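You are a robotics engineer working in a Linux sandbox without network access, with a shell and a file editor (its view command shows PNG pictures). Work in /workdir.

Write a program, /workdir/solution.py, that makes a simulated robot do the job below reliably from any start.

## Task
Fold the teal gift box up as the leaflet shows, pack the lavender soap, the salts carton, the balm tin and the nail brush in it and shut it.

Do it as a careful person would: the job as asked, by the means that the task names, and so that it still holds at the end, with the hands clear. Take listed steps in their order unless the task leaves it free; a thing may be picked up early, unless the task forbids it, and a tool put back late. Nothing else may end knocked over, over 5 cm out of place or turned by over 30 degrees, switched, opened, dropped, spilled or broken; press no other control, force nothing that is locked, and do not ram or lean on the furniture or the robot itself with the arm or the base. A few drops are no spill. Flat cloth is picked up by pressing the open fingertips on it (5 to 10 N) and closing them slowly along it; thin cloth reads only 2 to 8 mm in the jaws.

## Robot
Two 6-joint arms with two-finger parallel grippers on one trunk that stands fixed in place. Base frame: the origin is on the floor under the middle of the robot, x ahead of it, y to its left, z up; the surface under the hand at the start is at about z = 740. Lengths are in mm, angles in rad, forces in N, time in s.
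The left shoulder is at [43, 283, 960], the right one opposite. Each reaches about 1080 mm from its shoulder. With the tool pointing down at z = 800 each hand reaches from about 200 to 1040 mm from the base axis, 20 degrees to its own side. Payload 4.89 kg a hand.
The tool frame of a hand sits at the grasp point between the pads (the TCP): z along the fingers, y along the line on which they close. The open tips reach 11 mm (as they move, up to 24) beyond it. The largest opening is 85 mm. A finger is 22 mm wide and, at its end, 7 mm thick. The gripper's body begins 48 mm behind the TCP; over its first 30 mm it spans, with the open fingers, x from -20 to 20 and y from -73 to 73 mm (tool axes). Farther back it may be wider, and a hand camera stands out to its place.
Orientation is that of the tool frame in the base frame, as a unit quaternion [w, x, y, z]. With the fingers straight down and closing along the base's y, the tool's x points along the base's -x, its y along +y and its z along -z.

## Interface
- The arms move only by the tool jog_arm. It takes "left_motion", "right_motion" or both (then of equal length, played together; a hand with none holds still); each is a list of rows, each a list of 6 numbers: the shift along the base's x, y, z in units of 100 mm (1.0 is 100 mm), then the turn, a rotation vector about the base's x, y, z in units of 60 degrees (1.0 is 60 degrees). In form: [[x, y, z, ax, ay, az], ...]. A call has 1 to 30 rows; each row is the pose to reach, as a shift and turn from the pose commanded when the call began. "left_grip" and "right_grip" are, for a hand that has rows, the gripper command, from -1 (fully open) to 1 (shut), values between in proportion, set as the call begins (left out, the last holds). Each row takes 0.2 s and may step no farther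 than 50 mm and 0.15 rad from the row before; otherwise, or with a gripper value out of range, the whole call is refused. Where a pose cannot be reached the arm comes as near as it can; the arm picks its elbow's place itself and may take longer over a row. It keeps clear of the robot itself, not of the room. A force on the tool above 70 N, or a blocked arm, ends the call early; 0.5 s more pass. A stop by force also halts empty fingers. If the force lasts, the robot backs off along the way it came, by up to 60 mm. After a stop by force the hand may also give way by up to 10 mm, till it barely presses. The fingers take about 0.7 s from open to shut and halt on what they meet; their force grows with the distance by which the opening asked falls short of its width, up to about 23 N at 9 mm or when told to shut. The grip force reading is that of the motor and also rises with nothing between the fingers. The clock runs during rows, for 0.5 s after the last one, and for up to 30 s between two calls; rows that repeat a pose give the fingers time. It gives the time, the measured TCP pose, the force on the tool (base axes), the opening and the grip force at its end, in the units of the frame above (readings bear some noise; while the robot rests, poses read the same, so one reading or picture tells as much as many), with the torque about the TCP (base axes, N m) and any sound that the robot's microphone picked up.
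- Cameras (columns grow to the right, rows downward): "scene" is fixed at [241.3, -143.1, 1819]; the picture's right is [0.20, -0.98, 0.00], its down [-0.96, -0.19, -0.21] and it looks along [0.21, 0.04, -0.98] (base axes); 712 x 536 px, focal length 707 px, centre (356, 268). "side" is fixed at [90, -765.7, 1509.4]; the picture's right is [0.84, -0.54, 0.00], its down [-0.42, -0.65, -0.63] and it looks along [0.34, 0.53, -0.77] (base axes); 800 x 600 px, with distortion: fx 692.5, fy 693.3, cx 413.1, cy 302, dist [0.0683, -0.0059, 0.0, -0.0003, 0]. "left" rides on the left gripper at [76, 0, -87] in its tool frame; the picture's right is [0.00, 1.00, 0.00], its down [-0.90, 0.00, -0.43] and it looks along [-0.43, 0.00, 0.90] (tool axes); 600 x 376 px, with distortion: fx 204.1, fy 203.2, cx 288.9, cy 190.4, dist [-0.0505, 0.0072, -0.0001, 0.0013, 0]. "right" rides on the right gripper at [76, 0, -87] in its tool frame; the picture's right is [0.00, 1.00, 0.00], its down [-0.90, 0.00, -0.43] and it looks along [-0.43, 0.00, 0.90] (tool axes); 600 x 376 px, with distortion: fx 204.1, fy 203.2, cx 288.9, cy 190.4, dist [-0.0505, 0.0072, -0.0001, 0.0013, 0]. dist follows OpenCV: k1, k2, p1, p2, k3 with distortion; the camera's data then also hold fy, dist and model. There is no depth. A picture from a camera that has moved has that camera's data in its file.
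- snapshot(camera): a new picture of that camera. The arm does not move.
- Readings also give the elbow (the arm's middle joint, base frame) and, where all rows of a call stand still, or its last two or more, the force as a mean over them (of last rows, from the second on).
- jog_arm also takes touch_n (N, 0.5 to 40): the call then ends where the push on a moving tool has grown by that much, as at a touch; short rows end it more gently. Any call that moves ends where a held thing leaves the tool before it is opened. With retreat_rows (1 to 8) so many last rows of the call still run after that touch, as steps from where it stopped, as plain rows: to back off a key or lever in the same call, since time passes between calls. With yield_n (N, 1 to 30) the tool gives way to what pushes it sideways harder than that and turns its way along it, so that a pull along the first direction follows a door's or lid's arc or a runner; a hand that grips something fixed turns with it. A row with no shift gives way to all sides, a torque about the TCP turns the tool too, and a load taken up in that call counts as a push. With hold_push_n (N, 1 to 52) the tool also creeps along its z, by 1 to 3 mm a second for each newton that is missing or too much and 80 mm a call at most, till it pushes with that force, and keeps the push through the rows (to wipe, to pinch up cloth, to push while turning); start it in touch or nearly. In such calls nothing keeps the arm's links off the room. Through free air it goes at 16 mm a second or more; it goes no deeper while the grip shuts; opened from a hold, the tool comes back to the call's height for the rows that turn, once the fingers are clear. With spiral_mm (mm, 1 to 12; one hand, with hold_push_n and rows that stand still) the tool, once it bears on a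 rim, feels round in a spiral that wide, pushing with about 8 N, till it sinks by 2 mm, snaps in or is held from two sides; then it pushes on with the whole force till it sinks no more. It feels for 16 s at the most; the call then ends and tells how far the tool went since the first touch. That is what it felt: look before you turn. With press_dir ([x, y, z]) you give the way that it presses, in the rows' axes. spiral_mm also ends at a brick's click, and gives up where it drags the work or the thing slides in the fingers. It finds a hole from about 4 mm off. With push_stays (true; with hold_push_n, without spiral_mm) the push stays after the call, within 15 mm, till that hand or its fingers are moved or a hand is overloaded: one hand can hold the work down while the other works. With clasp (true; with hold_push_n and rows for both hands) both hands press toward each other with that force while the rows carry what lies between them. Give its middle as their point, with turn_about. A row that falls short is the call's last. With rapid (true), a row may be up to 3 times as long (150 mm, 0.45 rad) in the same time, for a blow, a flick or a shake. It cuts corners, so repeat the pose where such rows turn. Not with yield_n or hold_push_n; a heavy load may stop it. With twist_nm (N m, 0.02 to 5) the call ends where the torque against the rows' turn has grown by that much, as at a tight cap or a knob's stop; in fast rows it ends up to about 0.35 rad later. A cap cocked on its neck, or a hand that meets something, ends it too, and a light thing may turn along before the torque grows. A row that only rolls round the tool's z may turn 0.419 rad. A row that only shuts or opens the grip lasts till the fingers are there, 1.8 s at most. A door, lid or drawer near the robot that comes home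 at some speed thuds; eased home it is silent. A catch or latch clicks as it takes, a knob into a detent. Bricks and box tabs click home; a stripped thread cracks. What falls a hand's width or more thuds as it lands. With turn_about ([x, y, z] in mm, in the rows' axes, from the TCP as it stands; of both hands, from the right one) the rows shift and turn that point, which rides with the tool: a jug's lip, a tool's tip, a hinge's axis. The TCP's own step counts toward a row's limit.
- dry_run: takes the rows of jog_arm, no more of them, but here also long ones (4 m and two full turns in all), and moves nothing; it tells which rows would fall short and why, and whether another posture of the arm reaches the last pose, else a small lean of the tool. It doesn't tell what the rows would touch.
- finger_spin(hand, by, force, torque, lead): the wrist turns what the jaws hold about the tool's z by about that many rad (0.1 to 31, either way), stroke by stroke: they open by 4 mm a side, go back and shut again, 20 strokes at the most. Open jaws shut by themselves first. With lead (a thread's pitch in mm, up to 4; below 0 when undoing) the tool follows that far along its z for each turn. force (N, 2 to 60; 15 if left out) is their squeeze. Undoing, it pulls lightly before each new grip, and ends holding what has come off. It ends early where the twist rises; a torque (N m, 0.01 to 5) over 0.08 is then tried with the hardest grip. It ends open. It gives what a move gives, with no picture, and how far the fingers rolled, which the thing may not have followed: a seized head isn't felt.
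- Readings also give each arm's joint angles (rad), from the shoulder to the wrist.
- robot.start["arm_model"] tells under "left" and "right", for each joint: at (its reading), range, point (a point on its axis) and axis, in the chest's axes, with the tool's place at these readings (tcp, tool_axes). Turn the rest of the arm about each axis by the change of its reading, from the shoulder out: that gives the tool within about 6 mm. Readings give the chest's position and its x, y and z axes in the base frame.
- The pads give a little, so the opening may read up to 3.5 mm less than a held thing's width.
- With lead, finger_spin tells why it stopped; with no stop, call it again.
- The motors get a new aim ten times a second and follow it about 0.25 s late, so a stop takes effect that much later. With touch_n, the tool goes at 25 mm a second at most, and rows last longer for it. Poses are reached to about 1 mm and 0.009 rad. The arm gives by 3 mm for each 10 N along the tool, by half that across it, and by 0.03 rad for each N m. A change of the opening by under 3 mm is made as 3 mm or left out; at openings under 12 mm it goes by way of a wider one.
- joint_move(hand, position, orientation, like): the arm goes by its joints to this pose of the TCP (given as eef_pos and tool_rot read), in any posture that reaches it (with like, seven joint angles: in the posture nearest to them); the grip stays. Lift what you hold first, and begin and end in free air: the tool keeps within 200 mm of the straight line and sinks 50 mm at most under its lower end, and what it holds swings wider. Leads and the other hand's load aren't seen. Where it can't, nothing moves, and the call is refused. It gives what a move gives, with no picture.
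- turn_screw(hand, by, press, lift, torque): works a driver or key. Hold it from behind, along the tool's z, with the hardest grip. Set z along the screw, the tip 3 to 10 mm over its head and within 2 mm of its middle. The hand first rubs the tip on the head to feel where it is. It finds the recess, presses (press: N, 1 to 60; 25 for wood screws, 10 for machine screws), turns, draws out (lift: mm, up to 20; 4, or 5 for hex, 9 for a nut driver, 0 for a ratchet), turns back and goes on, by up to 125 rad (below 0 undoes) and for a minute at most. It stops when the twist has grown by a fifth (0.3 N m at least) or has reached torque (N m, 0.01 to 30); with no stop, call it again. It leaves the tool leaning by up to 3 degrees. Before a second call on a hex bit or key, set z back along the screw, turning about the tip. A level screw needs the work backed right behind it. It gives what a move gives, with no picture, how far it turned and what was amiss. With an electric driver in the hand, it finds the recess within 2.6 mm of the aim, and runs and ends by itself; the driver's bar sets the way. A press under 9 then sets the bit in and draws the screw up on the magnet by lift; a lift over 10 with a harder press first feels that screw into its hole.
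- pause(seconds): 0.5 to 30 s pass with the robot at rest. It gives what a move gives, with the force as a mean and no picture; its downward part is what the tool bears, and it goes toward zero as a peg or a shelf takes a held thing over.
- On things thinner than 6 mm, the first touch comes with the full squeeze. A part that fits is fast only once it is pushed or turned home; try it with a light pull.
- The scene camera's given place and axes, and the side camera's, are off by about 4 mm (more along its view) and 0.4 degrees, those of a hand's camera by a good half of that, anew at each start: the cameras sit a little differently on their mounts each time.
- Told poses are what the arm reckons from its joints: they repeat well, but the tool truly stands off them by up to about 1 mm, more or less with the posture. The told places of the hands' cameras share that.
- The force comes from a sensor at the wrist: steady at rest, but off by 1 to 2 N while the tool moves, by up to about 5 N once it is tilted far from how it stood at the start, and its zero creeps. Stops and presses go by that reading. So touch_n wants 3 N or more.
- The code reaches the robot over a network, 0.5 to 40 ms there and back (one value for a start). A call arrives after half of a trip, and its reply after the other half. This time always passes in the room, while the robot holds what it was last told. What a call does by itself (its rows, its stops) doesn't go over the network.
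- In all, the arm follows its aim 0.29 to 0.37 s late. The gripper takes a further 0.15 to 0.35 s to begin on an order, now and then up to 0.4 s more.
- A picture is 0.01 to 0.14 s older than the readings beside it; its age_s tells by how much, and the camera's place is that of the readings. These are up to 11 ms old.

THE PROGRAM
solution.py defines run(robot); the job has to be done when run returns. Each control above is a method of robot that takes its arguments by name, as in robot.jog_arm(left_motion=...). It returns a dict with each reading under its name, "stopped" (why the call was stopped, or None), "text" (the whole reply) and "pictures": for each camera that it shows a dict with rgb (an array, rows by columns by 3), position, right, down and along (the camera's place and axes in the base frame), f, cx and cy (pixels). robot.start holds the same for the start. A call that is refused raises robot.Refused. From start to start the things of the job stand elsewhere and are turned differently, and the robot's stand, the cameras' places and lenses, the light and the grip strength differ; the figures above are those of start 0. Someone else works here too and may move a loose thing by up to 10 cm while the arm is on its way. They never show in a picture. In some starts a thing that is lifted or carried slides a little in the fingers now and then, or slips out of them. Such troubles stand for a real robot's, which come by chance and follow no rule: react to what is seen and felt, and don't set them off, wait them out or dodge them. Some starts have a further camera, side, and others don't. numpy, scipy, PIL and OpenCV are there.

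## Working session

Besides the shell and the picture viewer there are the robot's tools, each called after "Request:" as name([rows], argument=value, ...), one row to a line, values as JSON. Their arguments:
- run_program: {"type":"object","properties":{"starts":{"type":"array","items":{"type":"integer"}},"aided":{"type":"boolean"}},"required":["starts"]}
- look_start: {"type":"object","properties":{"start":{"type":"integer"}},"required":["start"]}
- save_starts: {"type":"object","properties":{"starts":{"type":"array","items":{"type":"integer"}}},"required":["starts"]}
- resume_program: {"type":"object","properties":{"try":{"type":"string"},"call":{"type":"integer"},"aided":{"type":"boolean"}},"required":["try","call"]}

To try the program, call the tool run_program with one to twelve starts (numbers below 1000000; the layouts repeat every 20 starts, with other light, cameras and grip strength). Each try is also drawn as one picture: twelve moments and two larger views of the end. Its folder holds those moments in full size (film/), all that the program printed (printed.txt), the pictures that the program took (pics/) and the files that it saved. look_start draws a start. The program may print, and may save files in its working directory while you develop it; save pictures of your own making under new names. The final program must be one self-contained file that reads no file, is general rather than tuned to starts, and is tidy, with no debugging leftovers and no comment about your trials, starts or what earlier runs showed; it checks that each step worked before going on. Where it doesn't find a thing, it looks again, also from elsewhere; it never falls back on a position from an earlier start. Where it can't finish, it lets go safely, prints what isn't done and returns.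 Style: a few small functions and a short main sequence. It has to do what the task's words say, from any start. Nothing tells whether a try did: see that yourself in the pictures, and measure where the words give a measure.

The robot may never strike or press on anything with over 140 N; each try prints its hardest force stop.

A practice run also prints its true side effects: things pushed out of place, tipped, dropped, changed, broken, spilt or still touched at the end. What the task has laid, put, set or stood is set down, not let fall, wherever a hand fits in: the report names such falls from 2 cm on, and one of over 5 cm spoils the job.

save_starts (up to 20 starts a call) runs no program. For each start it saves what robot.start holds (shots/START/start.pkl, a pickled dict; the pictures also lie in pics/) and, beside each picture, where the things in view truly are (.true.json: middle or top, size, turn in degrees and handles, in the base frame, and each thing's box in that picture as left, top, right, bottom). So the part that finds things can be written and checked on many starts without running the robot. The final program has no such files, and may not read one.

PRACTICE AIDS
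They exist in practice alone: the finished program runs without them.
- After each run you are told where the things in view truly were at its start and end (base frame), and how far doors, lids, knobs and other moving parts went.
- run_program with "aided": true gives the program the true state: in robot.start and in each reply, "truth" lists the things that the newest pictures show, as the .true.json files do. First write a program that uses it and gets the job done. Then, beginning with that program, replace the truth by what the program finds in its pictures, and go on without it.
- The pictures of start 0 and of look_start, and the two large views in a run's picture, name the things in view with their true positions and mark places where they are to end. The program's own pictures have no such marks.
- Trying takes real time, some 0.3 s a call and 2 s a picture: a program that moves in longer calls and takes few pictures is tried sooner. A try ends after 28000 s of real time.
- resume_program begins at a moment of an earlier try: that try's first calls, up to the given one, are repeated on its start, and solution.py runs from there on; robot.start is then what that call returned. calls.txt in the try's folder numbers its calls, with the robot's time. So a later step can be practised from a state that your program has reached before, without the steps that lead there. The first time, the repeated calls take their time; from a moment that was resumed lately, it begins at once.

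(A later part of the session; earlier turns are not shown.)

Request:
run_program(starts=[136,137,138,139,140,141,142,143], aided=false)

```text
start 136: the program ran to its end; ended at 798 s after 353 calls; force stops 0; side effects: none; picture: runs/038_start136/film.png
truly, at the start (base frame, mm): teal gift box middle [378.0, -41.0, 741.0], turned -175.0 degrees; lavender soap middle [327.0, 318.0, 750.0], turned 83.0 degrees; teal gift box inside top [378.0, -42.0, 743.0], turned -175.0 degrees; salts carton middle [468.0, 180.0, 750.0], turned -2.0 degrees; balm tin middle [385.0, 217.0, 749.0], turned 23.0 degrees; nail brush middle [296.0, 178.0, 750.0], turned 107.0 degrees; teal gift box left side middle [485.0, -32.0, 741.0], turned to -0.0 degrees (shut 90.0, open 0.0); gift box leaflet middle [681.0, 190.0, 873.0], turned -82.0 degrees; teal gift box left front ear middle [476.0, 76.0, 741.0], turned to -0.0 degrees (shut 90.0, open 0.0); teal gift box left back ear middle [494.0, -138.0, 741.0], turned to 0.0 degrees (shut 90.0, open 0.0); teal gift box front wall middle [369.0, 66.0, 741.0], turned to -0.0 degrees (shut 90.0, open 0.0); teal gift box back wall middle [388.0, -148.0, 741.0], turned to -0.0 degrees (shut 90.0, open 0.0); teal gift box wall top middle [367.0, 95.0, 741.0], turned to -0.0 degrees (shut 90.0, open 0.0); teal gift box inner wall middle [364.0, 123.0, 741.0], turned to -0.0 degrees (shut 90.0, open 0.0); teal gift box left lid wing middle [493.0, -244.0, 741.0], turned to 0.0 degrees (shut 90.0, open 0.0); teal gift box lid middle [396.0, -249.0, 741.0], turned to 0.0 degrees (shut 90.0, open 0.0)
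truly, at the end (base frame, mm): teal gift box middle [429.0, -127.0, 741.0], turned 178.0 degrees; lavender soap middle [458.0, -110.0, 753.0], turned 88.0 degrees; teal gift box inside top [429.0, -129.0, 743.0], turned 178.0 degrees; salts carton middle [396.0, -105.0, 753.0], turned -2.0 degrees; balm tin middle [459.0, -172.0, 753.0], turned -69.0 degrees; nail brush middle [394.0, -166.0, 753.0], turned 178.0 degrees; teal gift box lid middle [429.0, -135.0, 791.0], turned to 93.6 degrees (shut 90.0, open 0.0); teal gift box left back ear middle [480.0, -208.0, 767.0], turned to 89.4 degrees (shut 90.0, open 0.0); teal gift box left lid wing middle [505.0, -134.0, 771.0], turned to 92.9 degrees (shut 90.0, open 0.0); teal gift box back wall middle [427.0, -210.0, 767.0], turned to 87.6 degrees (shut 90.0, open 0.0); teal gift box left side middle [511.0, -130.0, 767.0], turned to 89.6 degrees (shut 90.0, open 0.0); teal gift box wall top middle [432.0, -49.0, 793.0], turned to 82.3 degrees (shut 90.0, open 0.0); teal gift box right back ear middle [374.0, -204.0, 767.0], turned to 89.4 degrees (shut 90.0, open 0.0); teal gift box right lid wing middle [353.0, -129.0, 771.0], turned to 92.9 degrees (shut 90.0, open 0.0); teal gift box lid flap middle [432.0, -57.0, 768.0], turned to 86.2 degrees (shut 90.0, open 0.0); teal gift box left front ear middle [484.0, -51.0, 767.0], turned to 89.6 degrees (shut 90.0, open 0.0)
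truly, parts that move: teal gift box left side turns from 90 (shut) to 0 (open) degrees: -0 at the start, -0 to 154.1 on the way, 89.6 at the end; teal gift box left front ear turns from 90 (shut) to 0 (open) degrees: -0 at the start, -56.2 to 153.4 on the way, 89.6 at the end; teal gift box left back ear turns from 90 (shut) to 0 (open) degrees: 0 at the start, -56.2 to 153.3 on the way, 89.4 at the end; teal gift box front wall turns from 90 (shut) to 0 (open) degrees: -0 at the start, -0 to 90.5 on the way, 89.5 at the end; teal gift box back wall turns from 90 (shut) to 0 (open) degrees: -0 at the start, -1.2 to 87.6 on the way, 87.6 at the end; teal gift box wall top turns from 90 (shut) to 0 (open) degrees: -0 at the start, -0.1 to 98.2 on the way, 82.3 at the end; teal gift box inner wall turns from 90 (shut) to 0 (open) degrees: -0 at the start, -1.2 to 109.5 on the way, 96.9 at the end; teal gift box left lid wing turns from 90 (shut) to 0 (open) degrees: 0 at the start, 0 to 158.9 on the way, 92.9 at the end
The front wall is not done yet: the picture does not show it in place.
The box is folded, packed and shut.

start 137: the program ran to its end; ended at 754 s after 342 calls; force stops 1, the hardest at 70 N; side effects: none; picture: runs/038_start137/film.png
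truly, at the start (base frame, mm): teal gift box middle [351.0, -148.0, 741.0], turned -164.0 degrees; lavender soap middle [339.0, 117.0, 750.0], turned -151.0 degrees; teal gift box inside top [352.0, -149.0, 743.0], turned -164.0 degrees; salts carton middle [446.0, 160.0, 750.0], turned 105.0 degrees; balm tin middle [388.0, 238.0, 749.0], turned 101.0 degrees; nail brush middle [286.0, 241.0, 750.0], turned -84.0 degrees; gift box leaflet middle [662.0, 94.0, 873.0], turned -91.0 degrees; teal gift box left side middle [454.0, -119.0, 741.0], turned to -0.0 degrees (shut 90.0, open 0.0); boat hull middle [855.0, -170.0, 764.0], turned 90.0 degrees; teal gift box left back ear middle [483.0, -221.0, 741.0], turned to 0.0 degrees (shut 90.0, open 0.0); teal gift box left front ear middle [425.0, -15.0, 741.0], turned to -0.0 degrees (shut 90.0, open 0.0); upper deck middle [815.0, 100.0, 750.0], turned 90.0 degrees; boat leaflet middle [651.0, -390.0, 873.0], turned 90.0 degrees; wheelhouse middle [905.0, 35.0, 752.0], turned 100.0 degrees; teal gift box left lid wing middle [502.0, -326.0, 741.0], turned to 0.0 degrees (shut 90.0, open 0.0); boat funnel middle [905.0, 110.0, 762.0], turned 90.0 degrees
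truly, at the end (base frame, mm): teal gift box middle [375.0, -133.0, 741.0], turned 179.0 degrees; lavender soap middle [403.0, -117.0, 753.0], turned 89.0 degrees; teal gift box inside top [375.0, -134.0, 743.0], turned 179.0 degrees; salts carton middle [341.0, -109.0, 753.0], turned 179.0 degrees; balm tin middle [404.0, -178.0, 753.0], turned 10.0 degrees; nail brush middle [341.0, -170.0, 753.0], turned -2.0 degrees; teal gift box lid middle [374.0, -140.0, 791.0], turned to 93.8 degrees (shut 90.0, open 0.0); teal gift box left back ear middle [426.0, -212.0, 767.0], turned to 89.5 degrees (shut 90.0, open 0.0); teal gift box left lid wing middle [450.0, -139.0, 771.0], turned to 93.4 degrees (shut 90.0, open 0.0); teal gift box back wall middle [373.0, -215.0, 767.0], turned to 87.6 degrees (shut 90.0, open 0.0); teal gift box left side middle [456.0, -134.0, 767.0], turned to 90.0 degrees (shut 90.0, open 0.0); teal gift box wall top middle [376.0, -54.0, 793.0], turned to 82.3 degrees (shut 90.0, open 0.0); teal gift box right back ear middle [320.0, -210.0, 767.0], turned to 89.4 degrees (shut 90.0, open 0.0); teal gift box right lid wing middle [298.0, -135.0, 771.0], turned to 92.6 degrees (shut 90.0, open 0.0); teal gift box lid flap middle [376.0, -62.0, 768.0], turned to 86.0 degrees (shut 90.0, open 0.0); teal gift box left front ear middle [428.0, -55.0, 767.0], turned to 89.6 degrees (shut 90.0, open 0.0)
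truly, parts that move: teal gift box left side turns from 90 (shut) to 0 (open) degrees: -0 at the start, -0 to 155.3 on the way, 90 at the end; teal gift box left back ear turns from 90 (shut) to 0 (open) degrees: 0 at the start, -60.3 to 153.7 on the way, 89.5 at the end; teal gift box left front ear turns from 90 (shut) to 0 (open) degrees: -0 at the start, -60.3 to 154 on the way, 89.6 at the end; teal gift box left lid wing turns from 90 (shut) to 0 (open) degrees: 0 at the start, 0 to 160.9 on the way, 93.4 at the end; teal gift box inner wall turns from 90 (shut) to 0 (open) degrees: -0 at the start, -0.7 to 109.5 on the way, 96.8 at the end; teal gift box wall top turns from 90 (shut) to 0 (open) degrees: -0 at the start, -0.1 to 98.2 on the way, 82.3 at the end; teal gift box lid flap turns from 90 (shut) to 0 (open) degrees: 0 at the start, 0 to 139.4 on the way, 86 at the end; teal gift box front wall turns from 90 (shut) to 0 (open) degrees: -0 at the start, -0 to 90.5 on the way, 89.5 at the end
The lavender soap is not done yet: a finger came down on it.
The box is folded, packed and shut.

start 138: the program ran to its end; ended at 767 s after 339 calls; force stops 0; side effects: none; picture: runs/038_start138/film.png
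truly, at the start (base frame, mm): teal gift box middle [526.0, -126.0, 741.0], turned 174.0 degrees; lavender soap middle [650.0, 294.0, 750.0], turned 175.0 degrees; teal gift box inside top [526.0, -128.0, 743.0], turned 174.0 degrees; salts carton middle [641.0, 148.0, 750.0], turned 62.0 degrees; balm tin middle [658.0, 66.0, 749.0], turned -179.0 degrees; nail brush middle [534.0, 141.0, 750.0], turned 47.0 degrees; teal gift box left back ear middle [621.0, -244.0, 741.0], turned to 0.0 degrees (shut 90.0, open 0.0); boat leaflet middle [801.0, -390.0, 873.0], turned 90.0 degrees; teal gift box left lid wing middle [600.0, -348.0, 741.0], turned to 0.0 degrees (shut 90.0, open 0.0); teal gift box left side middle [633.0, -138.0, 741.0], turned to -0.0 degrees (shut 90.0, open 0.0); teal gift box back wall middle [515.0, -233.0, 741.0], turned to -0.0 degrees (shut 90.0, open 0.0); teal gift box lid middle [504.0, -334.0, 741.0], turned to 0.0 degrees (shut 90.0, open 0.0); teal gift box lid flap middle [494.0, -431.0, 741.0], turned to 0.0 degrees (shut 90.0, open 0.0); teal gift box left front ear middle [644.0, -31.0, 741.0], turned to -0.0 degrees (shut 90.0, open 0.0); teal gift box right back ear middle [409.0, -221.0, 741.0], turned to 0.0 degrees (shut 90.0, open 0.0); teal gift box right lid wing middle [408.0, -328.0, 741.0], turned to 0.0 degrees (shut 90.0, open 0.0)
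truly, at the end (base frame, mm): teal gift box middle [522.0, -127.0, 741.0], turned 180.0 degrees; lavender soap middle [552.0, -109.0, 753.0], turned 89.0 degrees; teal gift box inside top [522.0, -128.0, 743.0], turned 180.0 degrees; salts carton middle [489.0, -105.0, 753.0], turned 0.0 degrees; balm tin middle [553.0, -170.0, 753.0], turned 91.0 degrees; nail brush middle [490.0, -165.0, 753.0], turned 0.0 degrees; teal gift box lid middle [522.0, -134.0, 791.0], turned to 93.6 degrees (shut 90.0, open 0.0); teal gift box left back ear middle [574.0, -205.0, 767.0], turned to 89.5 degrees (shut 90.0, open 0.0); teal gift box left lid wing middle [598.0, -131.0, 771.0], turned to 92.0 degrees (shut 90.0, open 0.0); teal gift box back wall middle [521.0, -209.0, 767.0], turned to 87.6 degrees (shut 90.0, open 0.0); teal gift box left side middle [604.0, -127.0, 767.0], turned to 89.9 degrees (shut 90.0, open 0.0); teal gift box wall top middle [523.0, -48.0, 793.0], turned to 81.9 degrees (shut 90.0, open 0.0); teal gift box right back ear middle [468.0, -205.0, 767.0], turned to 89.4 degrees (shut 90.0, open 0.0); teal gift box right lid wing middle [446.0, -130.0, 771.0], turned to 93.9 degrees (shut 90.0, open 0.0); teal gift box lid flap middle [523.0, -56.0, 768.0], turned to 86.2 degrees (shut 90.0, open 0.0); teal gift box left front ear middle [575.0, -49.0, 767.0], turned to 89.6 degrees (shut 90.0, open 0.0)
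truly, parts that move: teal gift box left back ear turns from 90 (shut) to 0 (open) degrees: 0 at the start, -55.4 to 153.9 on the way, 89.5 at the end; teal gift box left lid wing turns from 90 (shut) to 0 (open) degrees: 0 at the start, 0 to 157.4 on the way, 92 at the end; teal gift box left side turns from 90 (shut) to 0 (open) degrees: -0 at the start, -0 to 153.9 on the way, 89.9 at the end; teal gift box back wall turns from 90 (shut) to 0 (open) degrees: -0 at the start, -1.3 to 87.6 on the way, 87.6 at the end; teal gift box lid turns from 90 (shut) to 0 (open) degrees: 0 at the start, -0.3 to 93.7 on the way, 93.6 at the end; teal gift box lid flap turns from 90 (shut) to 0 (open) degrees: 0 at the start, 0 to 138.2 on the way, 86.2 at the end; teal gift box left front ear turns from 90 (shut) to 0 (open) degrees: -0 at the start, -55.5 to 154.1 on the way, 89.6 at the end; teal gift box right back ear turns from 90 (shut) to 0 (open) degrees: 0 at the start, -65.9 to 154.6 on the way, 89.4 at the end
The lavender soap is not done yet: stopped in row 6 (left hand): the held thing left the tool; the commanded pose is now the measured one.
The box is folded, packed and shut.

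start 139: the program ran to its end; ended at 769 s after 332 calls; force stops 0; side effects: none; picture: runs/038_start139/film.png
truly, at the start (base frame, mm): teal gift box middle [406.0, -95.0, 741.0], turned 163.0 degrees; lavender soap middle [480.0, 154.0, 750.0], turned -76.0 degrees; teal gift box inside top [406.0, -96.0, 743.0], turned 163.0 degrees; salts carton middle [496.0, 351.0, 750.0], turned 80.0 degrees; balm tin middle [376.0, 219.0, 749.0], turned 82.0 degrees; nail brush middle [388.0, 320.0, 750.0], turned -154.0 degrees; gift box leaflet middle [699.0, 100.0, 873.0], turned -90.0 degrees; teal gift box left front ear middle [539.0, -22.0, 741.0], turned to -0.0 degrees (shut 90.0, open 0.0); teal gift box left side middle [509.0, -125.0, 741.0], turned to -0.0 degrees (shut 90.0, open 0.0); boat leaflet middle [701.0, -340.0, 873.0], turned 90.0 degrees; teal gift box left back ear middle [478.0, -227.0, 741.0], turned to 0.0 degrees (shut 90.0, open 0.0); teal gift box front wall middle [437.0, 8.0, 741.0], turned to -0.0 degrees (shut 90.0, open 0.0); teal gift box wall top middle [445.0, 36.0, 741.0], turned to -0.0 degrees (shut 90.0, open 0.0); teal gift box inner wall middle [453.0, 63.0, 741.0], turned to -0.0 degrees (shut 90.0, open 0.0); boat hull middle [905.0, -120.0, 764.0], turned 90.0 degrees; teal gift box back wall middle [376.0, -197.0, 741.0], turned to -0.0 degrees (shut 90.0, open 0.0)
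truly, at the end (base frame, mm): teal gift box middle [426.0, -129.0, 741.0], turned 179.0 degrees; lavender soap middle [455.0, -111.0, 753.0], turned -91.0 degrees; teal gift box inside top [426.0, -130.0, 743.0], turned 179.0 degrees; salts carton middle [392.0, -105.0, 753.0], turned 179.0 degrees; balm tin middle [455.0, -174.0, 753.0], turned -10.0 degrees; nail brush middle [393.0, -166.0, 753.0], turned 179.0 degrees; teal gift box lid middle [426.0, -136.0, 791.0], turned to 93.8 degrees (shut 90.0, open 0.0); teal gift box left back ear middle [477.0, -208.0, 767.0], turned to 89.5 degrees (shut 90.0, open 0.0); teal gift box left lid wing middle [502.0, -134.0, 771.0], turned to 92.7 degrees (shut 90.0, open 0.0); teal gift box back wall middle [424.0, -211.0, 767.0], turned to 87.6 degrees (shut 90.0, open 0.0); teal gift box left side middle [507.0, -130.0, 767.0], turned to 89.9 degrees (shut 90.0, open 0.0); teal gift box wall top middle [427.0, -50.0, 793.0], turned to 82.0 degrees (shut 90.0, open 0.0); teal gift box right back ear middle [371.0, -206.0, 767.0], turned to 89.4 degrees (shut 90.0, open 0.0); teal gift box right lid wing middle [350.0, -131.0, 771.0], turned to 92.9 degrees (shut 90.0, open 0.0); teal gift box lid flap middle [427.0, -58.0, 768.0], turned to 85.9 degrees (shut 90.0, open 0.0); teal gift box left front ear middle [480.0, -51.0, 767.0], turned to 89.6 degrees (shut 90.0, open 0.0)
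truly, parts that move: teal gift box left front ear turns from 90 (shut) to 0 (open) degrees: -0 at the start, -60.7 to 154 on the way, 89.6 at the end; teal gift box left side turns from 90 (shut) to 0 (open) degrees: -0 at the start, -0 to 155.5 on the way, 89.9 at the end; teal gift box left back ear turns from 90 (shut) to 0 (open) degrees: 0 at the start, -60.7 to 153.8 on the way, 89.5 at the end; teal gift box front wall turns from 90 (shut) to 0 (open) degrees: -0 at the start, -0 to 90.5 on the way, 89.5 at the end; teal gift box wall top turns from 90 (shut) to 0 (open) degrees: -0 at the start, -0.1 to 98.3 on the way, 82 at the end; teal gift box inner wall turns from 90 (shut) to 0 (open) degrees: -0 at the start, -0.6 to 110.4 on the way, 97.1 at the end; teal gift box back wall turns from 90 (shut) to 0 (open) degrees: -0 at the start, -1.2 to 87.6 on the way, 87.6 at the end; teal gift box right front ear turns from 90 (shut) to 0 (open) degrees: -0 at the start, -64.6 to 154.1 on the way, 89.6 at the end
The box is folded, packed and shut.

start 140: the program ran to its end; ended at 724 s after 316 calls; force stops 0; side effects: none; picture: runs/038_start140/film.png
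truly, at the start (base frame, mm): teal gift box middle [458.0, -221.0, 741.0], turned 164.0 degrees; lavender soap middle [563.0, 76.0, 750.0], turned 14.0 degrees; teal gift box inside top [458.0, -222.0, 743.0], turned 164.0 degrees; salts carton middle [561.0, 228.0, 750.0], turned -148.0 degrees; balm tin middle [410.0, 77.0, 749.0], turned 114.0 degrees; nail brush middle [436.0, 153.0, 750.0], turned -154.0 degrees; boat leaflet middle [751.0, -440.0, 873.0], turned 90.0 degrees; teal gift box left back ear middle [531.0, -353.0, 741.0], turned to 0.0 degrees (shut 90.0, open 0.0); teal gift box left side middle [561.0, -250.0, 741.0], turned to -0.0 degrees (shut 90.0, open 0.0); teal gift box left lid wing middle [492.0, -452.0, 741.0], turned to 0.0 degrees (shut 90.0, open 0.0); teal gift box left front ear middle [591.0, -147.0, 741.0], turned to -0.0 degrees (shut 90.0, open 0.0); teal gift box back wall middle [428.0, -324.0, 741.0], turned to -0.0 degrees (shut 90.0, open 0.0); gift box leaflet middle [756.0, 49.0, 873.0], turned -86.0 degrees; teal gift box lid middle [400.0, -422.0, 741.0], turned to 0.0 degrees (shut 90.0, open 0.0); teal gift box front wall middle [488.0, -117.0, 741.0], turned to -0.0 degrees (shut 90.0, open 0.0); teal gift box wall top middle [496.0, -90.0, 741.0], turned to -0.0 degrees (shut 90.0, open 0.0)
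truly, at the end (base frame, mm): teal gift box middle [473.0, -128.0, 741.0], turned 179.0 degrees; lavender soap middle [503.0, -109.0, 753.0], turned -91.0 degrees; teal gift box inside top [473.0, -130.0, 743.0], turned 179.0 degrees; salts carton middle [440.0, -104.0, 753.0], turned 180.0 degrees; balm tin middle [503.0, -171.0, 753.0], turned 22.0 degrees; nail brush middle [439.0, -164.0, 753.0], turned 179.0 degrees; teal gift box lid middle [472.0, -135.0, 791.0], turned to 93.8 degrees (shut 90.0, open 0.0); teal gift box left back ear middle [524.0, -207.0, 767.0], turned to 89.4 degrees (shut 90.0, open 0.0); teal gift box left lid wing middle [548.0, -134.0, 771.0], turned to 93.3 degrees (shut 90.0, open 0.0); teal gift box back wall middle [471.0, -211.0, 767.0], turned to 87.6 degrees (shut 90.0, open 0.0); teal gift box left side middle [554.0, -129.0, 767.0], turned to 89.5 degrees (shut 90.0, open 0.0); teal gift box wall top middle [474.0, -50.0, 793.0], turned to 81.4 degrees (shut 90.0, open 0.0); teal gift box right back ear middle [418.0, -206.0, 767.0], turned to 89.4 degrees (shut 90.0, open 0.0); teal gift box right lid wing middle [396.0, -131.0, 771.0], turned to 91.9 degrees (shut 90.0, open 0.0); teal gift box lid flap middle [474.0, -58.0, 768.0], turned to 86.0 degrees (shut 90.0, open 0.0); teal gift box left front ear middle [526.0, -51.0, 767.0], turned to 89.6 degrees (shut 90.0, open 0.0)
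truly, parts that move: teal gift box left back ear turns from 90 (shut) to 0 (open) degrees: 0 at the start, -46.6 to 153.9 on the way, 89.4 at the end; teal gift box left side turns from 90 (shut) to 0 (open) degrees: -0 at the start, -0 to 151.5 on the way, 89.5 at the end; teal gift box left lid wing turns from 90 (shut) to 0 (open) degrees: 0 at the start, 0 to 159.9 on the way, 93.3 at the end; teal gift box left front ear turns from 90 (shut) to 0 (open) degrees: -0 at the start, -46.7 to 154.1 on the way, 89.6 at the end; teal gift box back wall turns from 90 (shut) to 0 (open) degrees: -0 at the start, -1.7 to 87.6 on the way, 87.6 at the end; teal gift box lid turns from 90 (shut) to 0 (open) degrees: 0 at the start, -0.9 to 93.9 on the way, 93.8 at the end; teal gift box front wall turns from 90 (shut) to 0 (open) degrees: -0 at the start, -0 to 90.5 on the way, 89.5 at the end; teal gift box wall top turns from 90 (shut) to 0 (open) degrees: -0 at the start, -0 to 98.2 on the way, 81.4 at the end
The box is folded, packed and shut.

start 141: the program ran to its end; ended at 796 s after 352 calls; force stops 1, the hardest at 70 N; side effects: none; picture: runs/038_start141/film.png
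truly, at the start (base frame, mm): teal gift box middle [392.0, -102.0, 741.0], turned 175.0 degrees; lavender soap middle [420.0, 197.0, 750.0], turned -19.0 degrees; teal gift box inside top [392.0, -104.0, 743.0], turned 175.0 degrees; salts carton middle [447.0, 331.0, 750.0], turned 118.0 degrees; balm tin middle [329.0, 225.0, 749.0], turned -59.0 degrees; nail brush middle [370.0, 320.0, 750.0], turned 85.0 degrees; teal gift box left side middle [499.0, -111.0, 741.0], turned to -0.0 degrees (shut 90.0, open 0.0); teal gift box left front ear middle [509.0, -4.0, 741.0], turned to -0.0 degrees (shut 90.0, open 0.0); gift box leaflet middle [637.0, 158.0, 873.0], turned -86.0 degrees; teal gift box left back ear middle [489.0, -218.0, 741.0], turned to 0.0 degrees (shut 90.0, open 0.0); teal gift box front wall middle [402.0, 5.0, 741.0], turned to -0.0 degrees (shut 90.0, open 0.0); teal gift box wall top middle [405.0, 34.0, 741.0], turned to -0.0 degrees (shut 90.0, open 0.0); boat leaflet middle [651.0, -340.0, 873.0], turned 90.0 degrees; teal gift box inner wall middle [407.0, 62.0, 741.0], turned to -0.0 degrees (shut 90.0, open 0.0); teal gift box back wall middle [383.0, -209.0, 741.0], turned to -0.0 degrees (shut 90.0, open 0.0); teal gift box left lid wing middle [470.0, -322.0, 741.0], turned to 0.0 degrees (shut 90.0, open 0.0)
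truly, at the end (base frame, mm): teal gift box middle [374.0, -133.0, 741.0], turned 179.0 degrees; lavender soap middle [404.0, -115.0, 753.0], turned -90.0 degrees; teal gift box inside top [374.0, -134.0, 743.0], turned 179.0 degrees; salts carton middle [341.0, -109.0, 753.0], turned 179.0 degrees; balm tin middle [404.0, -176.0, 753.0], turned -151.0 degrees; nail brush middle [342.0, -170.0, 753.0], turned 180.0 degrees; teal gift box lid middle [374.0, -140.0, 791.0], turned to 93.5 degrees (shut 90.0, open 0.0); teal gift box left back ear middle [426.0, -212.0, 767.0], turned to 89.5 degrees (shut 90.0, open 0.0); teal gift box left lid wing middle [450.0, -138.0, 771.0], turned to 93.2 degrees (shut 90.0, open 0.0); teal gift box back wall middle [373.0, -215.0, 767.0], turned to 87.6 degrees (shut 90.0, open 0.0); teal gift box left side middle [455.0, -134.0, 767.0], turned to 89.9 degrees (shut 90.0, open 0.0); teal gift box wall top middle [375.0, -54.0, 793.0], turned to 82.1 degrees (shut 90.0, open 0.0); teal gift box right back ear middle [320.0, -210.0, 767.0], turned to 89.4 degrees (shut 90.0, open 0.0); teal gift box right lid wing middle [298.0, -136.0, 771.0], turned to 92.9 degrees (shut 90.0, open 0.0); teal gift box lid flap middle [375.0, -62.0, 768.0], turned to 86.2 degrees (shut 90.0, open 0.0); teal gift box left front ear middle [427.0, -55.0, 767.0], turned to 89.6 degrees (shut 90.0, open 0.0)
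truly, parts that move: teal gift box left side turns from 90 (shut) to 0 (open) degrees: -0 at the start, -0 to 155.3 on the way, 89.9 at the end; teal gift box left front ear turns from 90 (shut) to 0 (open) degrees: -0 at the start, -60.1 to 154.3 on the way, 89.6 at the end; teal gift box left back ear turns from 90 (shut) to 0 (open) degrees: 0 at the start, -60.1 to 153.7 on the way, 89.5 at the end; teal gift box front wall turns from 90 (shut) to 0 (open) degrees: -0 at the start, -0 to 90.5 on the way, 89.5 at the end; teal gift box wall top turns from 90 (shut) to 0 (open) degrees: -0 at the start, -0.1 to 98.2 on the way, 82.1 at the end; teal gift box inner wall turns from 90 (shut) to 0 (open) degrees: -0 at the start, -0.6 to 110.3 on the way, 97 at the end; teal gift box back wall turns from 90 (shut) to 0 (open) degrees: -0 at the start, -1.8 to 87.6 on the way, 87.6 at the end; teal gift box left lid wing turns from 90 (shut) to 0 (open) degrees: 0 at the start, 0 to 159.9 on the way, 93.2 at the end
The balm tin is not done yet: a finger came down on it.
The box is folded, packed and shut.

start 142: the program ran to its end; ended at 761 s after 335 calls; force stops 0; side effects: none; picture: runs/038_start142/film.png
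truly, at the start (base frame, mm): teal gift box middle [494.0, -26.0, 741.0], turned -167.0 degrees; lavender soap middle [628.0, 192.0, 750.0], turned 106.0 degrees; teal gift box inside top [494.0, -28.0, 743.0], turned -167.0 degrees; salts carton middle [543.0, 213.0, 750.0], turned -132.0 degrees; balm tin middle [437.0, 223.0, 749.0], turned 134.0 degrees; nail brush middle [520.0, 365.0, 750.0], turned -27.0 degrees; teal gift box left side middle [598.0, -2.0, 741.0], turned to -0.0 degrees (shut 90.0, open 0.0); teal gift box left back ear middle [622.0, -106.0, 741.0], turned to 0.0 degrees (shut 90.0, open 0.0); teal gift box back wall middle [518.0, -131.0, 741.0], turned to -0.0 degrees (shut 90.0, open 0.0); teal gift box left front ear middle [574.0, 103.0, 741.0], turned to -0.0 degrees (shut 90.0, open 0.0); teal gift box front wall middle [469.0, 78.0, 741.0], turned to -0.0 degrees (shut 90.0, open 0.0); teal gift box right side middle [390.0, -51.0, 741.0], turned to -0.0 degrees (shut 90.0, open 0.0); teal gift box wall top middle [463.0, 106.0, 741.0], turned to -0.0 degrees (shut 90.0, open 0.0); teal gift box right back ear middle [414.0, -155.0, 741.0], turned to 0.0 degrees (shut 90.0, open 0.0); teal gift box left lid wing middle [637.0, -211.0, 741.0], turned to 0.0 degrees (shut 90.0, open 0.0); teal gift box lid middle [542.0, -230.0, 741.0], turned to 0.0 degrees (shut 90.0, open 0.0)
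truly, at the end (base frame, mm): teal gift box middle [519.0, -128.0, 741.0], turned 179.0 degrees; lavender soap middle [549.0, -113.0, 753.0], turned 88.0 degrees; teal gift box inside top [519.0, -130.0, 743.0], turned 179.0 degrees; salts carton middle [484.0, -105.0, 753.0], turned 178.0 degrees; balm tin middle [549.0, -174.0, 753.0], turned 43.0 degrees; nail brush middle [487.0, -165.0, 753.0], turned -2.0 degrees; teal gift box lid middle [519.0, -136.0, 791.0], turned to 93.7 degrees (shut 90.0, open 0.0); teal gift box left back ear middle [571.0, -208.0, 767.0], turned to 89.4 degrees (shut 90.0, open 0.0); teal gift box left lid wing middle [595.0, -134.0, 771.0], turned to 93.3 degrees (shut 90.0, open 0.0); teal gift box back wall middle [518.0, -211.0, 767.0], turned to 87.6 degrees (shut 90.0, open 0.0); teal gift box left side middle [601.0, -130.0, 767.0], turned to 89.5 degrees (shut 90.0, open 0.0); teal gift box wall top middle [521.0, -50.0, 793.0], turned to 81.4 degrees (shut 90.0, open 0.0); teal gift box right back ear middle [465.0, -206.0, 767.0], turned to 89.4 degrees (shut 90.0, open 0.0); teal gift box right lid wing middle [443.0, -131.0, 771.0], turned to 92.2 degrees (shut 90.0, open 0.0); teal gift box lid flap middle [521.0, -58.0, 768.0], turned to 86.1 degrees (shut 90.0, open 0.0); teal gift box left front ear middle [573.0, -51.0, 767.0], turned to 89.6 degrees (shut 90.0, open 0.0)
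truly, parts that move: teal gift box left side turns from 90 (shut) to 0 (open) degrees: -0 at the start, -0 to 152.5 on the way, 89.5 at the end; teal gift box left back ear turns from 90 (shut) to 0 (open) degrees: 0 at the start, -50.2 to 153.9 on the way, 89.4 at the end; teal gift box back wall turns from 90 (shut) to 0 (open) degrees: -0 at the start, -2.7 to 87.6 on the way, 87.6 at the end; teal gift box left front ear turns from 90 (shut) to 0 (open) degrees: -0 at the start, -50.3 to 154 on the way, 89.6 at the end; teal gift box front wall turns from 90 (shut) to 0 (open) degrees: -0 at the start, -0 to 90.5 on the way, 89.5 at the end; teal gift box right side turns from 90 (shut) to 0 (open) degrees: -0 at the start, -0 to 156.1 on the way, 89.5 at the end; teal gift box wall top turns from 90 (shut) to 0 (open) degrees: -0 at the start, -0.1 to 98.2 on the way, 81.4 at the end; teal gift box right back ear turns from 90 (shut) to 0 (open) degrees: 0 at the start, -63 to 153.8 on the way, 89.4 at the end
The lavender soap is not done yet: a finger came down on it.
The box is folded, packed and shut.

start 143: the program ran to its end; ended at 772 s after 344 calls; force stops 1, the hardest at 70 N; side effects: none; picture: runs/038_start143/film.png
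truly, at the start (base frame, mm): teal gift box middle [439.0, -42.0, 741.0], turned -167.0 degrees; lavender soap middle [397.0, 198.0, 750.0], turned 50.0 degrees; teal gift box inside top [440.0, -44.0, 743.0], turned -167.0 degrees; salts carton middle [599.0, 185.0, 750.0], turned 7.0 degrees; balm tin middle [499.0, 371.0, 749.0], turned -45.0 degrees; nail brush middle [492.0, 247.0, 750.0], turned -42.0 degrees; teal gift box left side middle [544.0, -17.0, 741.0], turned to -0.0 degrees (shut 90.0, open 0.0); teal gift box left back ear middle [568.0, -121.0, 741.0], turned to 0.0 degrees (shut 90.0, open 0.0); teal gift box back wall middle [464.0, -147.0, 741.0], turned to -0.0 degrees (shut 90.0, open 0.0); teal gift box left front ear middle [519.0, 87.0, 741.0], turned to -0.0 degrees (shut 90.0, open 0.0); gift box leaflet middle [760.0, 133.0, 873.0], turned -93.0 degrees; teal gift box front wall middle [414.0, 62.0, 741.0], turned to -0.0 degrees (shut 90.0, open 0.0); teal gift box left lid wing middle [582.0, -227.0, 741.0], turned to 0.0 degrees (shut 90.0, open 0.0); teal gift box wall top middle [408.0, 90.0, 741.0], turned to -0.0 degrees (shut 90.0, open 0.0); teal gift box lid middle [488.0, -246.0, 741.0], turned to 0.0 degrees (shut 90.0, open 0.0); teal gift box right side middle [335.0, -67.0, 741.0], turned to -0.0 degrees (shut 90.0, open 0.0)
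truly, at the end (base frame, mm): teal gift box middle [472.0, -127.0, 741.0], turned 179.0 degrees; lavender soap middle [502.0, -109.0, 753.0], turned -91.0 degrees; teal gift box inside top [472.0, -129.0, 743.0], turned 179.0 degrees; salts carton middle [439.0, -104.0, 753.0], turned -1.0 degrees; balm tin middle [502.0, -172.0, 753.0], turned -136.0 degrees; nail brush middle [439.0, -166.0, 753.0], turned -1.0 degrees; teal gift box lid middle [472.0, -134.0, 791.0], turned to 93.8 degrees (shut 90.0, open 0.0); teal gift box left back ear middle [524.0, -207.0, 767.0], turned to 89.4 degrees (shut 90.0, open 0.0); teal gift box left lid wing middle [548.0, -133.0, 771.0], turned to 93.8 degrees (shut 90.0, open 0.0); teal gift box back wall middle [470.0, -210.0, 767.0], turned to 87.6 degrees (shut 90.0, open 0.0); teal gift box left side middle [554.0, -129.0, 767.0], turned to 89.5 degrees (shut 90.0, open 0.0); teal gift box wall top middle [474.0, -49.0, 793.0], turned to 82.0 degrees (shut 90.0, open 0.0); teal gift box right back ear middle [417.0, -204.0, 767.0], turned to 89.4 degrees (shut 90.0, open 0.0); teal gift box right lid wing middle [396.0, -130.0, 771.0], turned to 93.4 degrees (shut 90.0, open 0.0); teal gift box lid flap middle [473.0, -57.0, 768.0], turned to 86.0 degrees (shut 90.0, open 0.0); teal gift box left front ear middle [526.0, -50.0, 767.0], turned to 89.6 degrees (shut 90.0, open 0.0)
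truly, parts that move: teal gift box left side turns from 90 (shut) to 0 (open) degrees: -0 at the start, -0 to 152.3 on the way, 89.5 at the end; teal gift box left back ear turns from 90 (shut) to 0 (open) degrees: 0 at the start, -49.5 to 153.8 on the way, 89.4 at the end; teal gift box back wall turns from 90 (shut) to 0 (open) degrees: -0 at the start, -1.2 to 87.6 on the way, 87.6 at the end; teal gift box left front ear turns from 90 (shut) to 0 (open) degrees: -0 at the start, -49.6 to 154.1 on the way, 89.6 at the end; teal gift box front wall turns from 90 (shut) to 0 (open) degrees: -0 at the start, -0 to 90.5 on the way, 89.5 at the end; teal gift box left lid wing turns from 90 (shut) to 0 (open) degrees: 0 at the start, 0 to 162.5 on the way, 93.8 at the end; teal gift box wall top turns from 90 (shut) to 0 (open) degrees: -0 at the start, -0 to 98.2 on the way, 82 at the end; teal gift box lid turns from 90 (shut) to 0 (open) degrees: 0 at the start, -0.3 to 93.9 on the way, 93.8 at the end
The nail brush is not done yet: the fingers shut to 24 mm.
The box is folded, packed and shut.
```

```bash
cd /workdir; cmp solution.py runs/038_start143/solution.py && cmp solution.py runs/037_start124/solution.py && echo "same file"; python3 - <<'E'
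from PIL import Image, ImageDraw
import glob
R=sorted(glob.glob('runs/03[78]_*'))
W=Image.new('RGB',(1760,5*210))
for i,r in enumerate(R):
    for j,f in enumerate(sorted(glob.glob(r+'/pics/*_left.png'))[-2:]):
        a=Image.open(f).convert('RGB').crop((230,10,450,220)); ImageDraw.Draw(a).text((4,4),r[-3:],fill=(255,0,0))
        W.paste(a,(i%4*440+j*220,i//4*210))
W.save('v/all.png')
E
cat runs/03[78]_*/printed.txt | grep -oE 'left the tool|fingers shut|came down on it|front wall is not|too close' | sort | uniq -c; grep -l 'left the tool' runs/03[78]_*/printed.txt | wc -l
```

```text
same file
      3 came down on it
      3 fingers shut
      3 front wall is not
      8 left the tool
      1 too close
5
```

View /workdir/v/all.png

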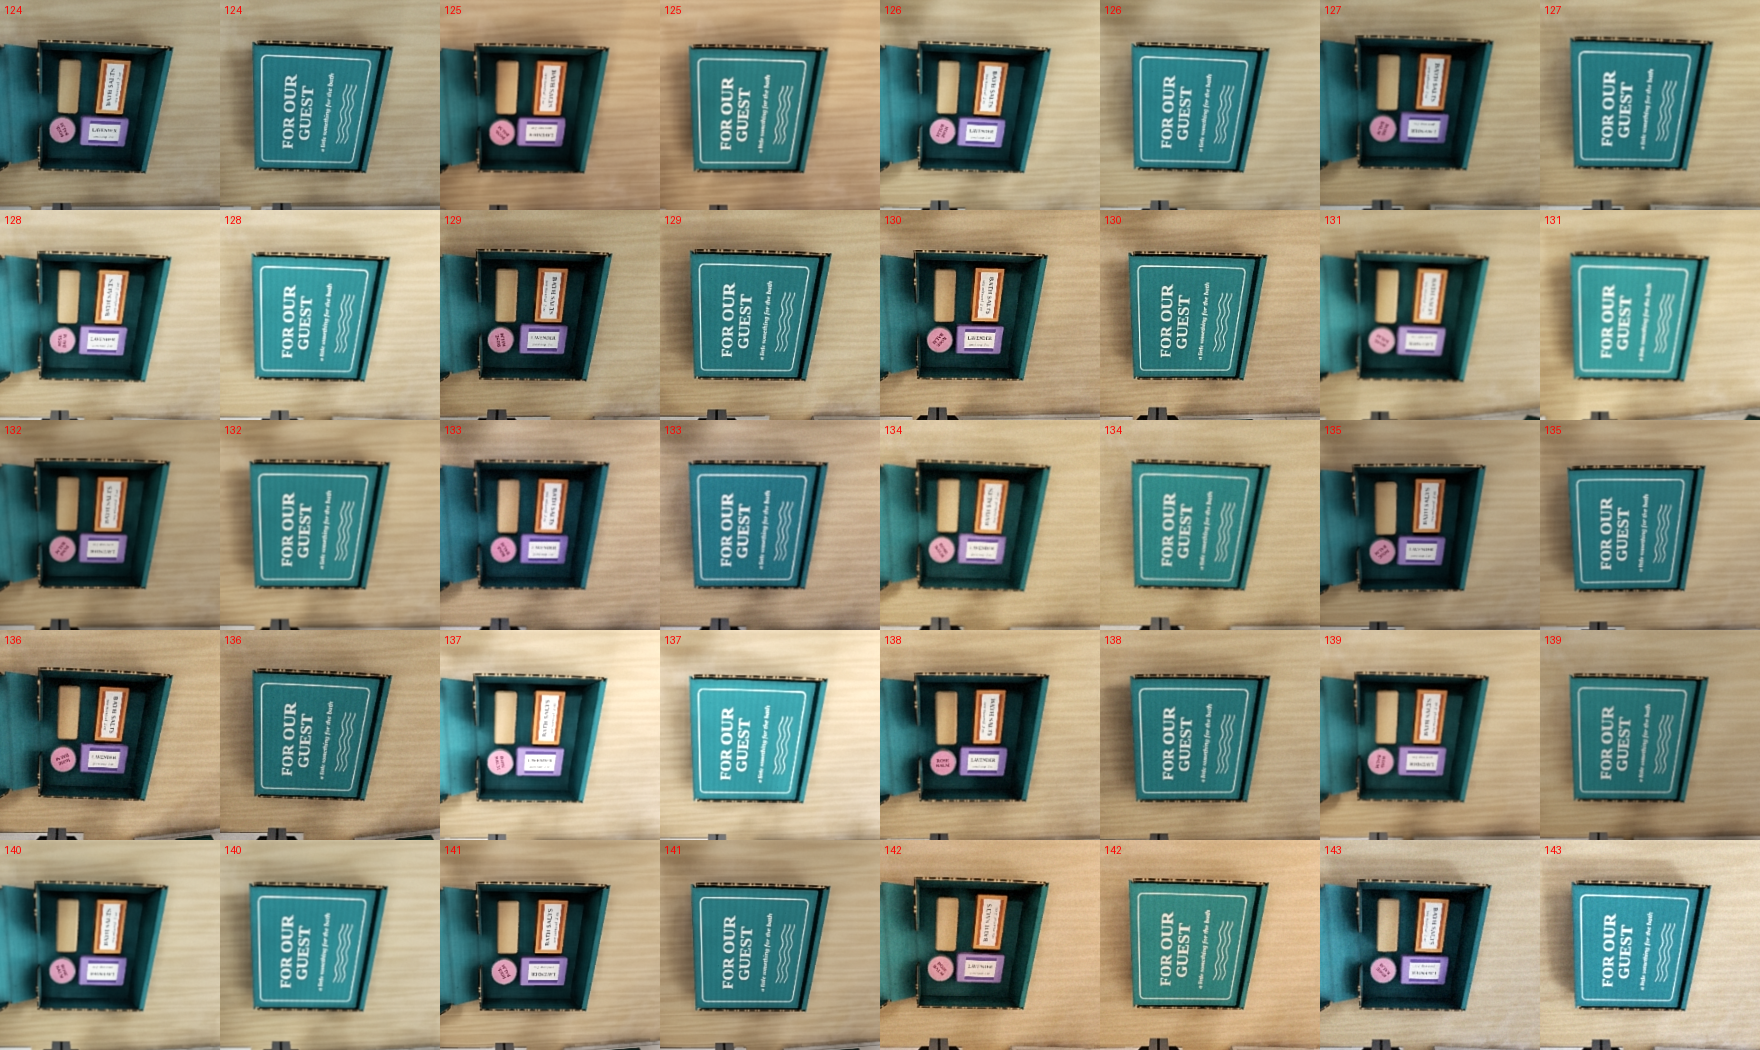

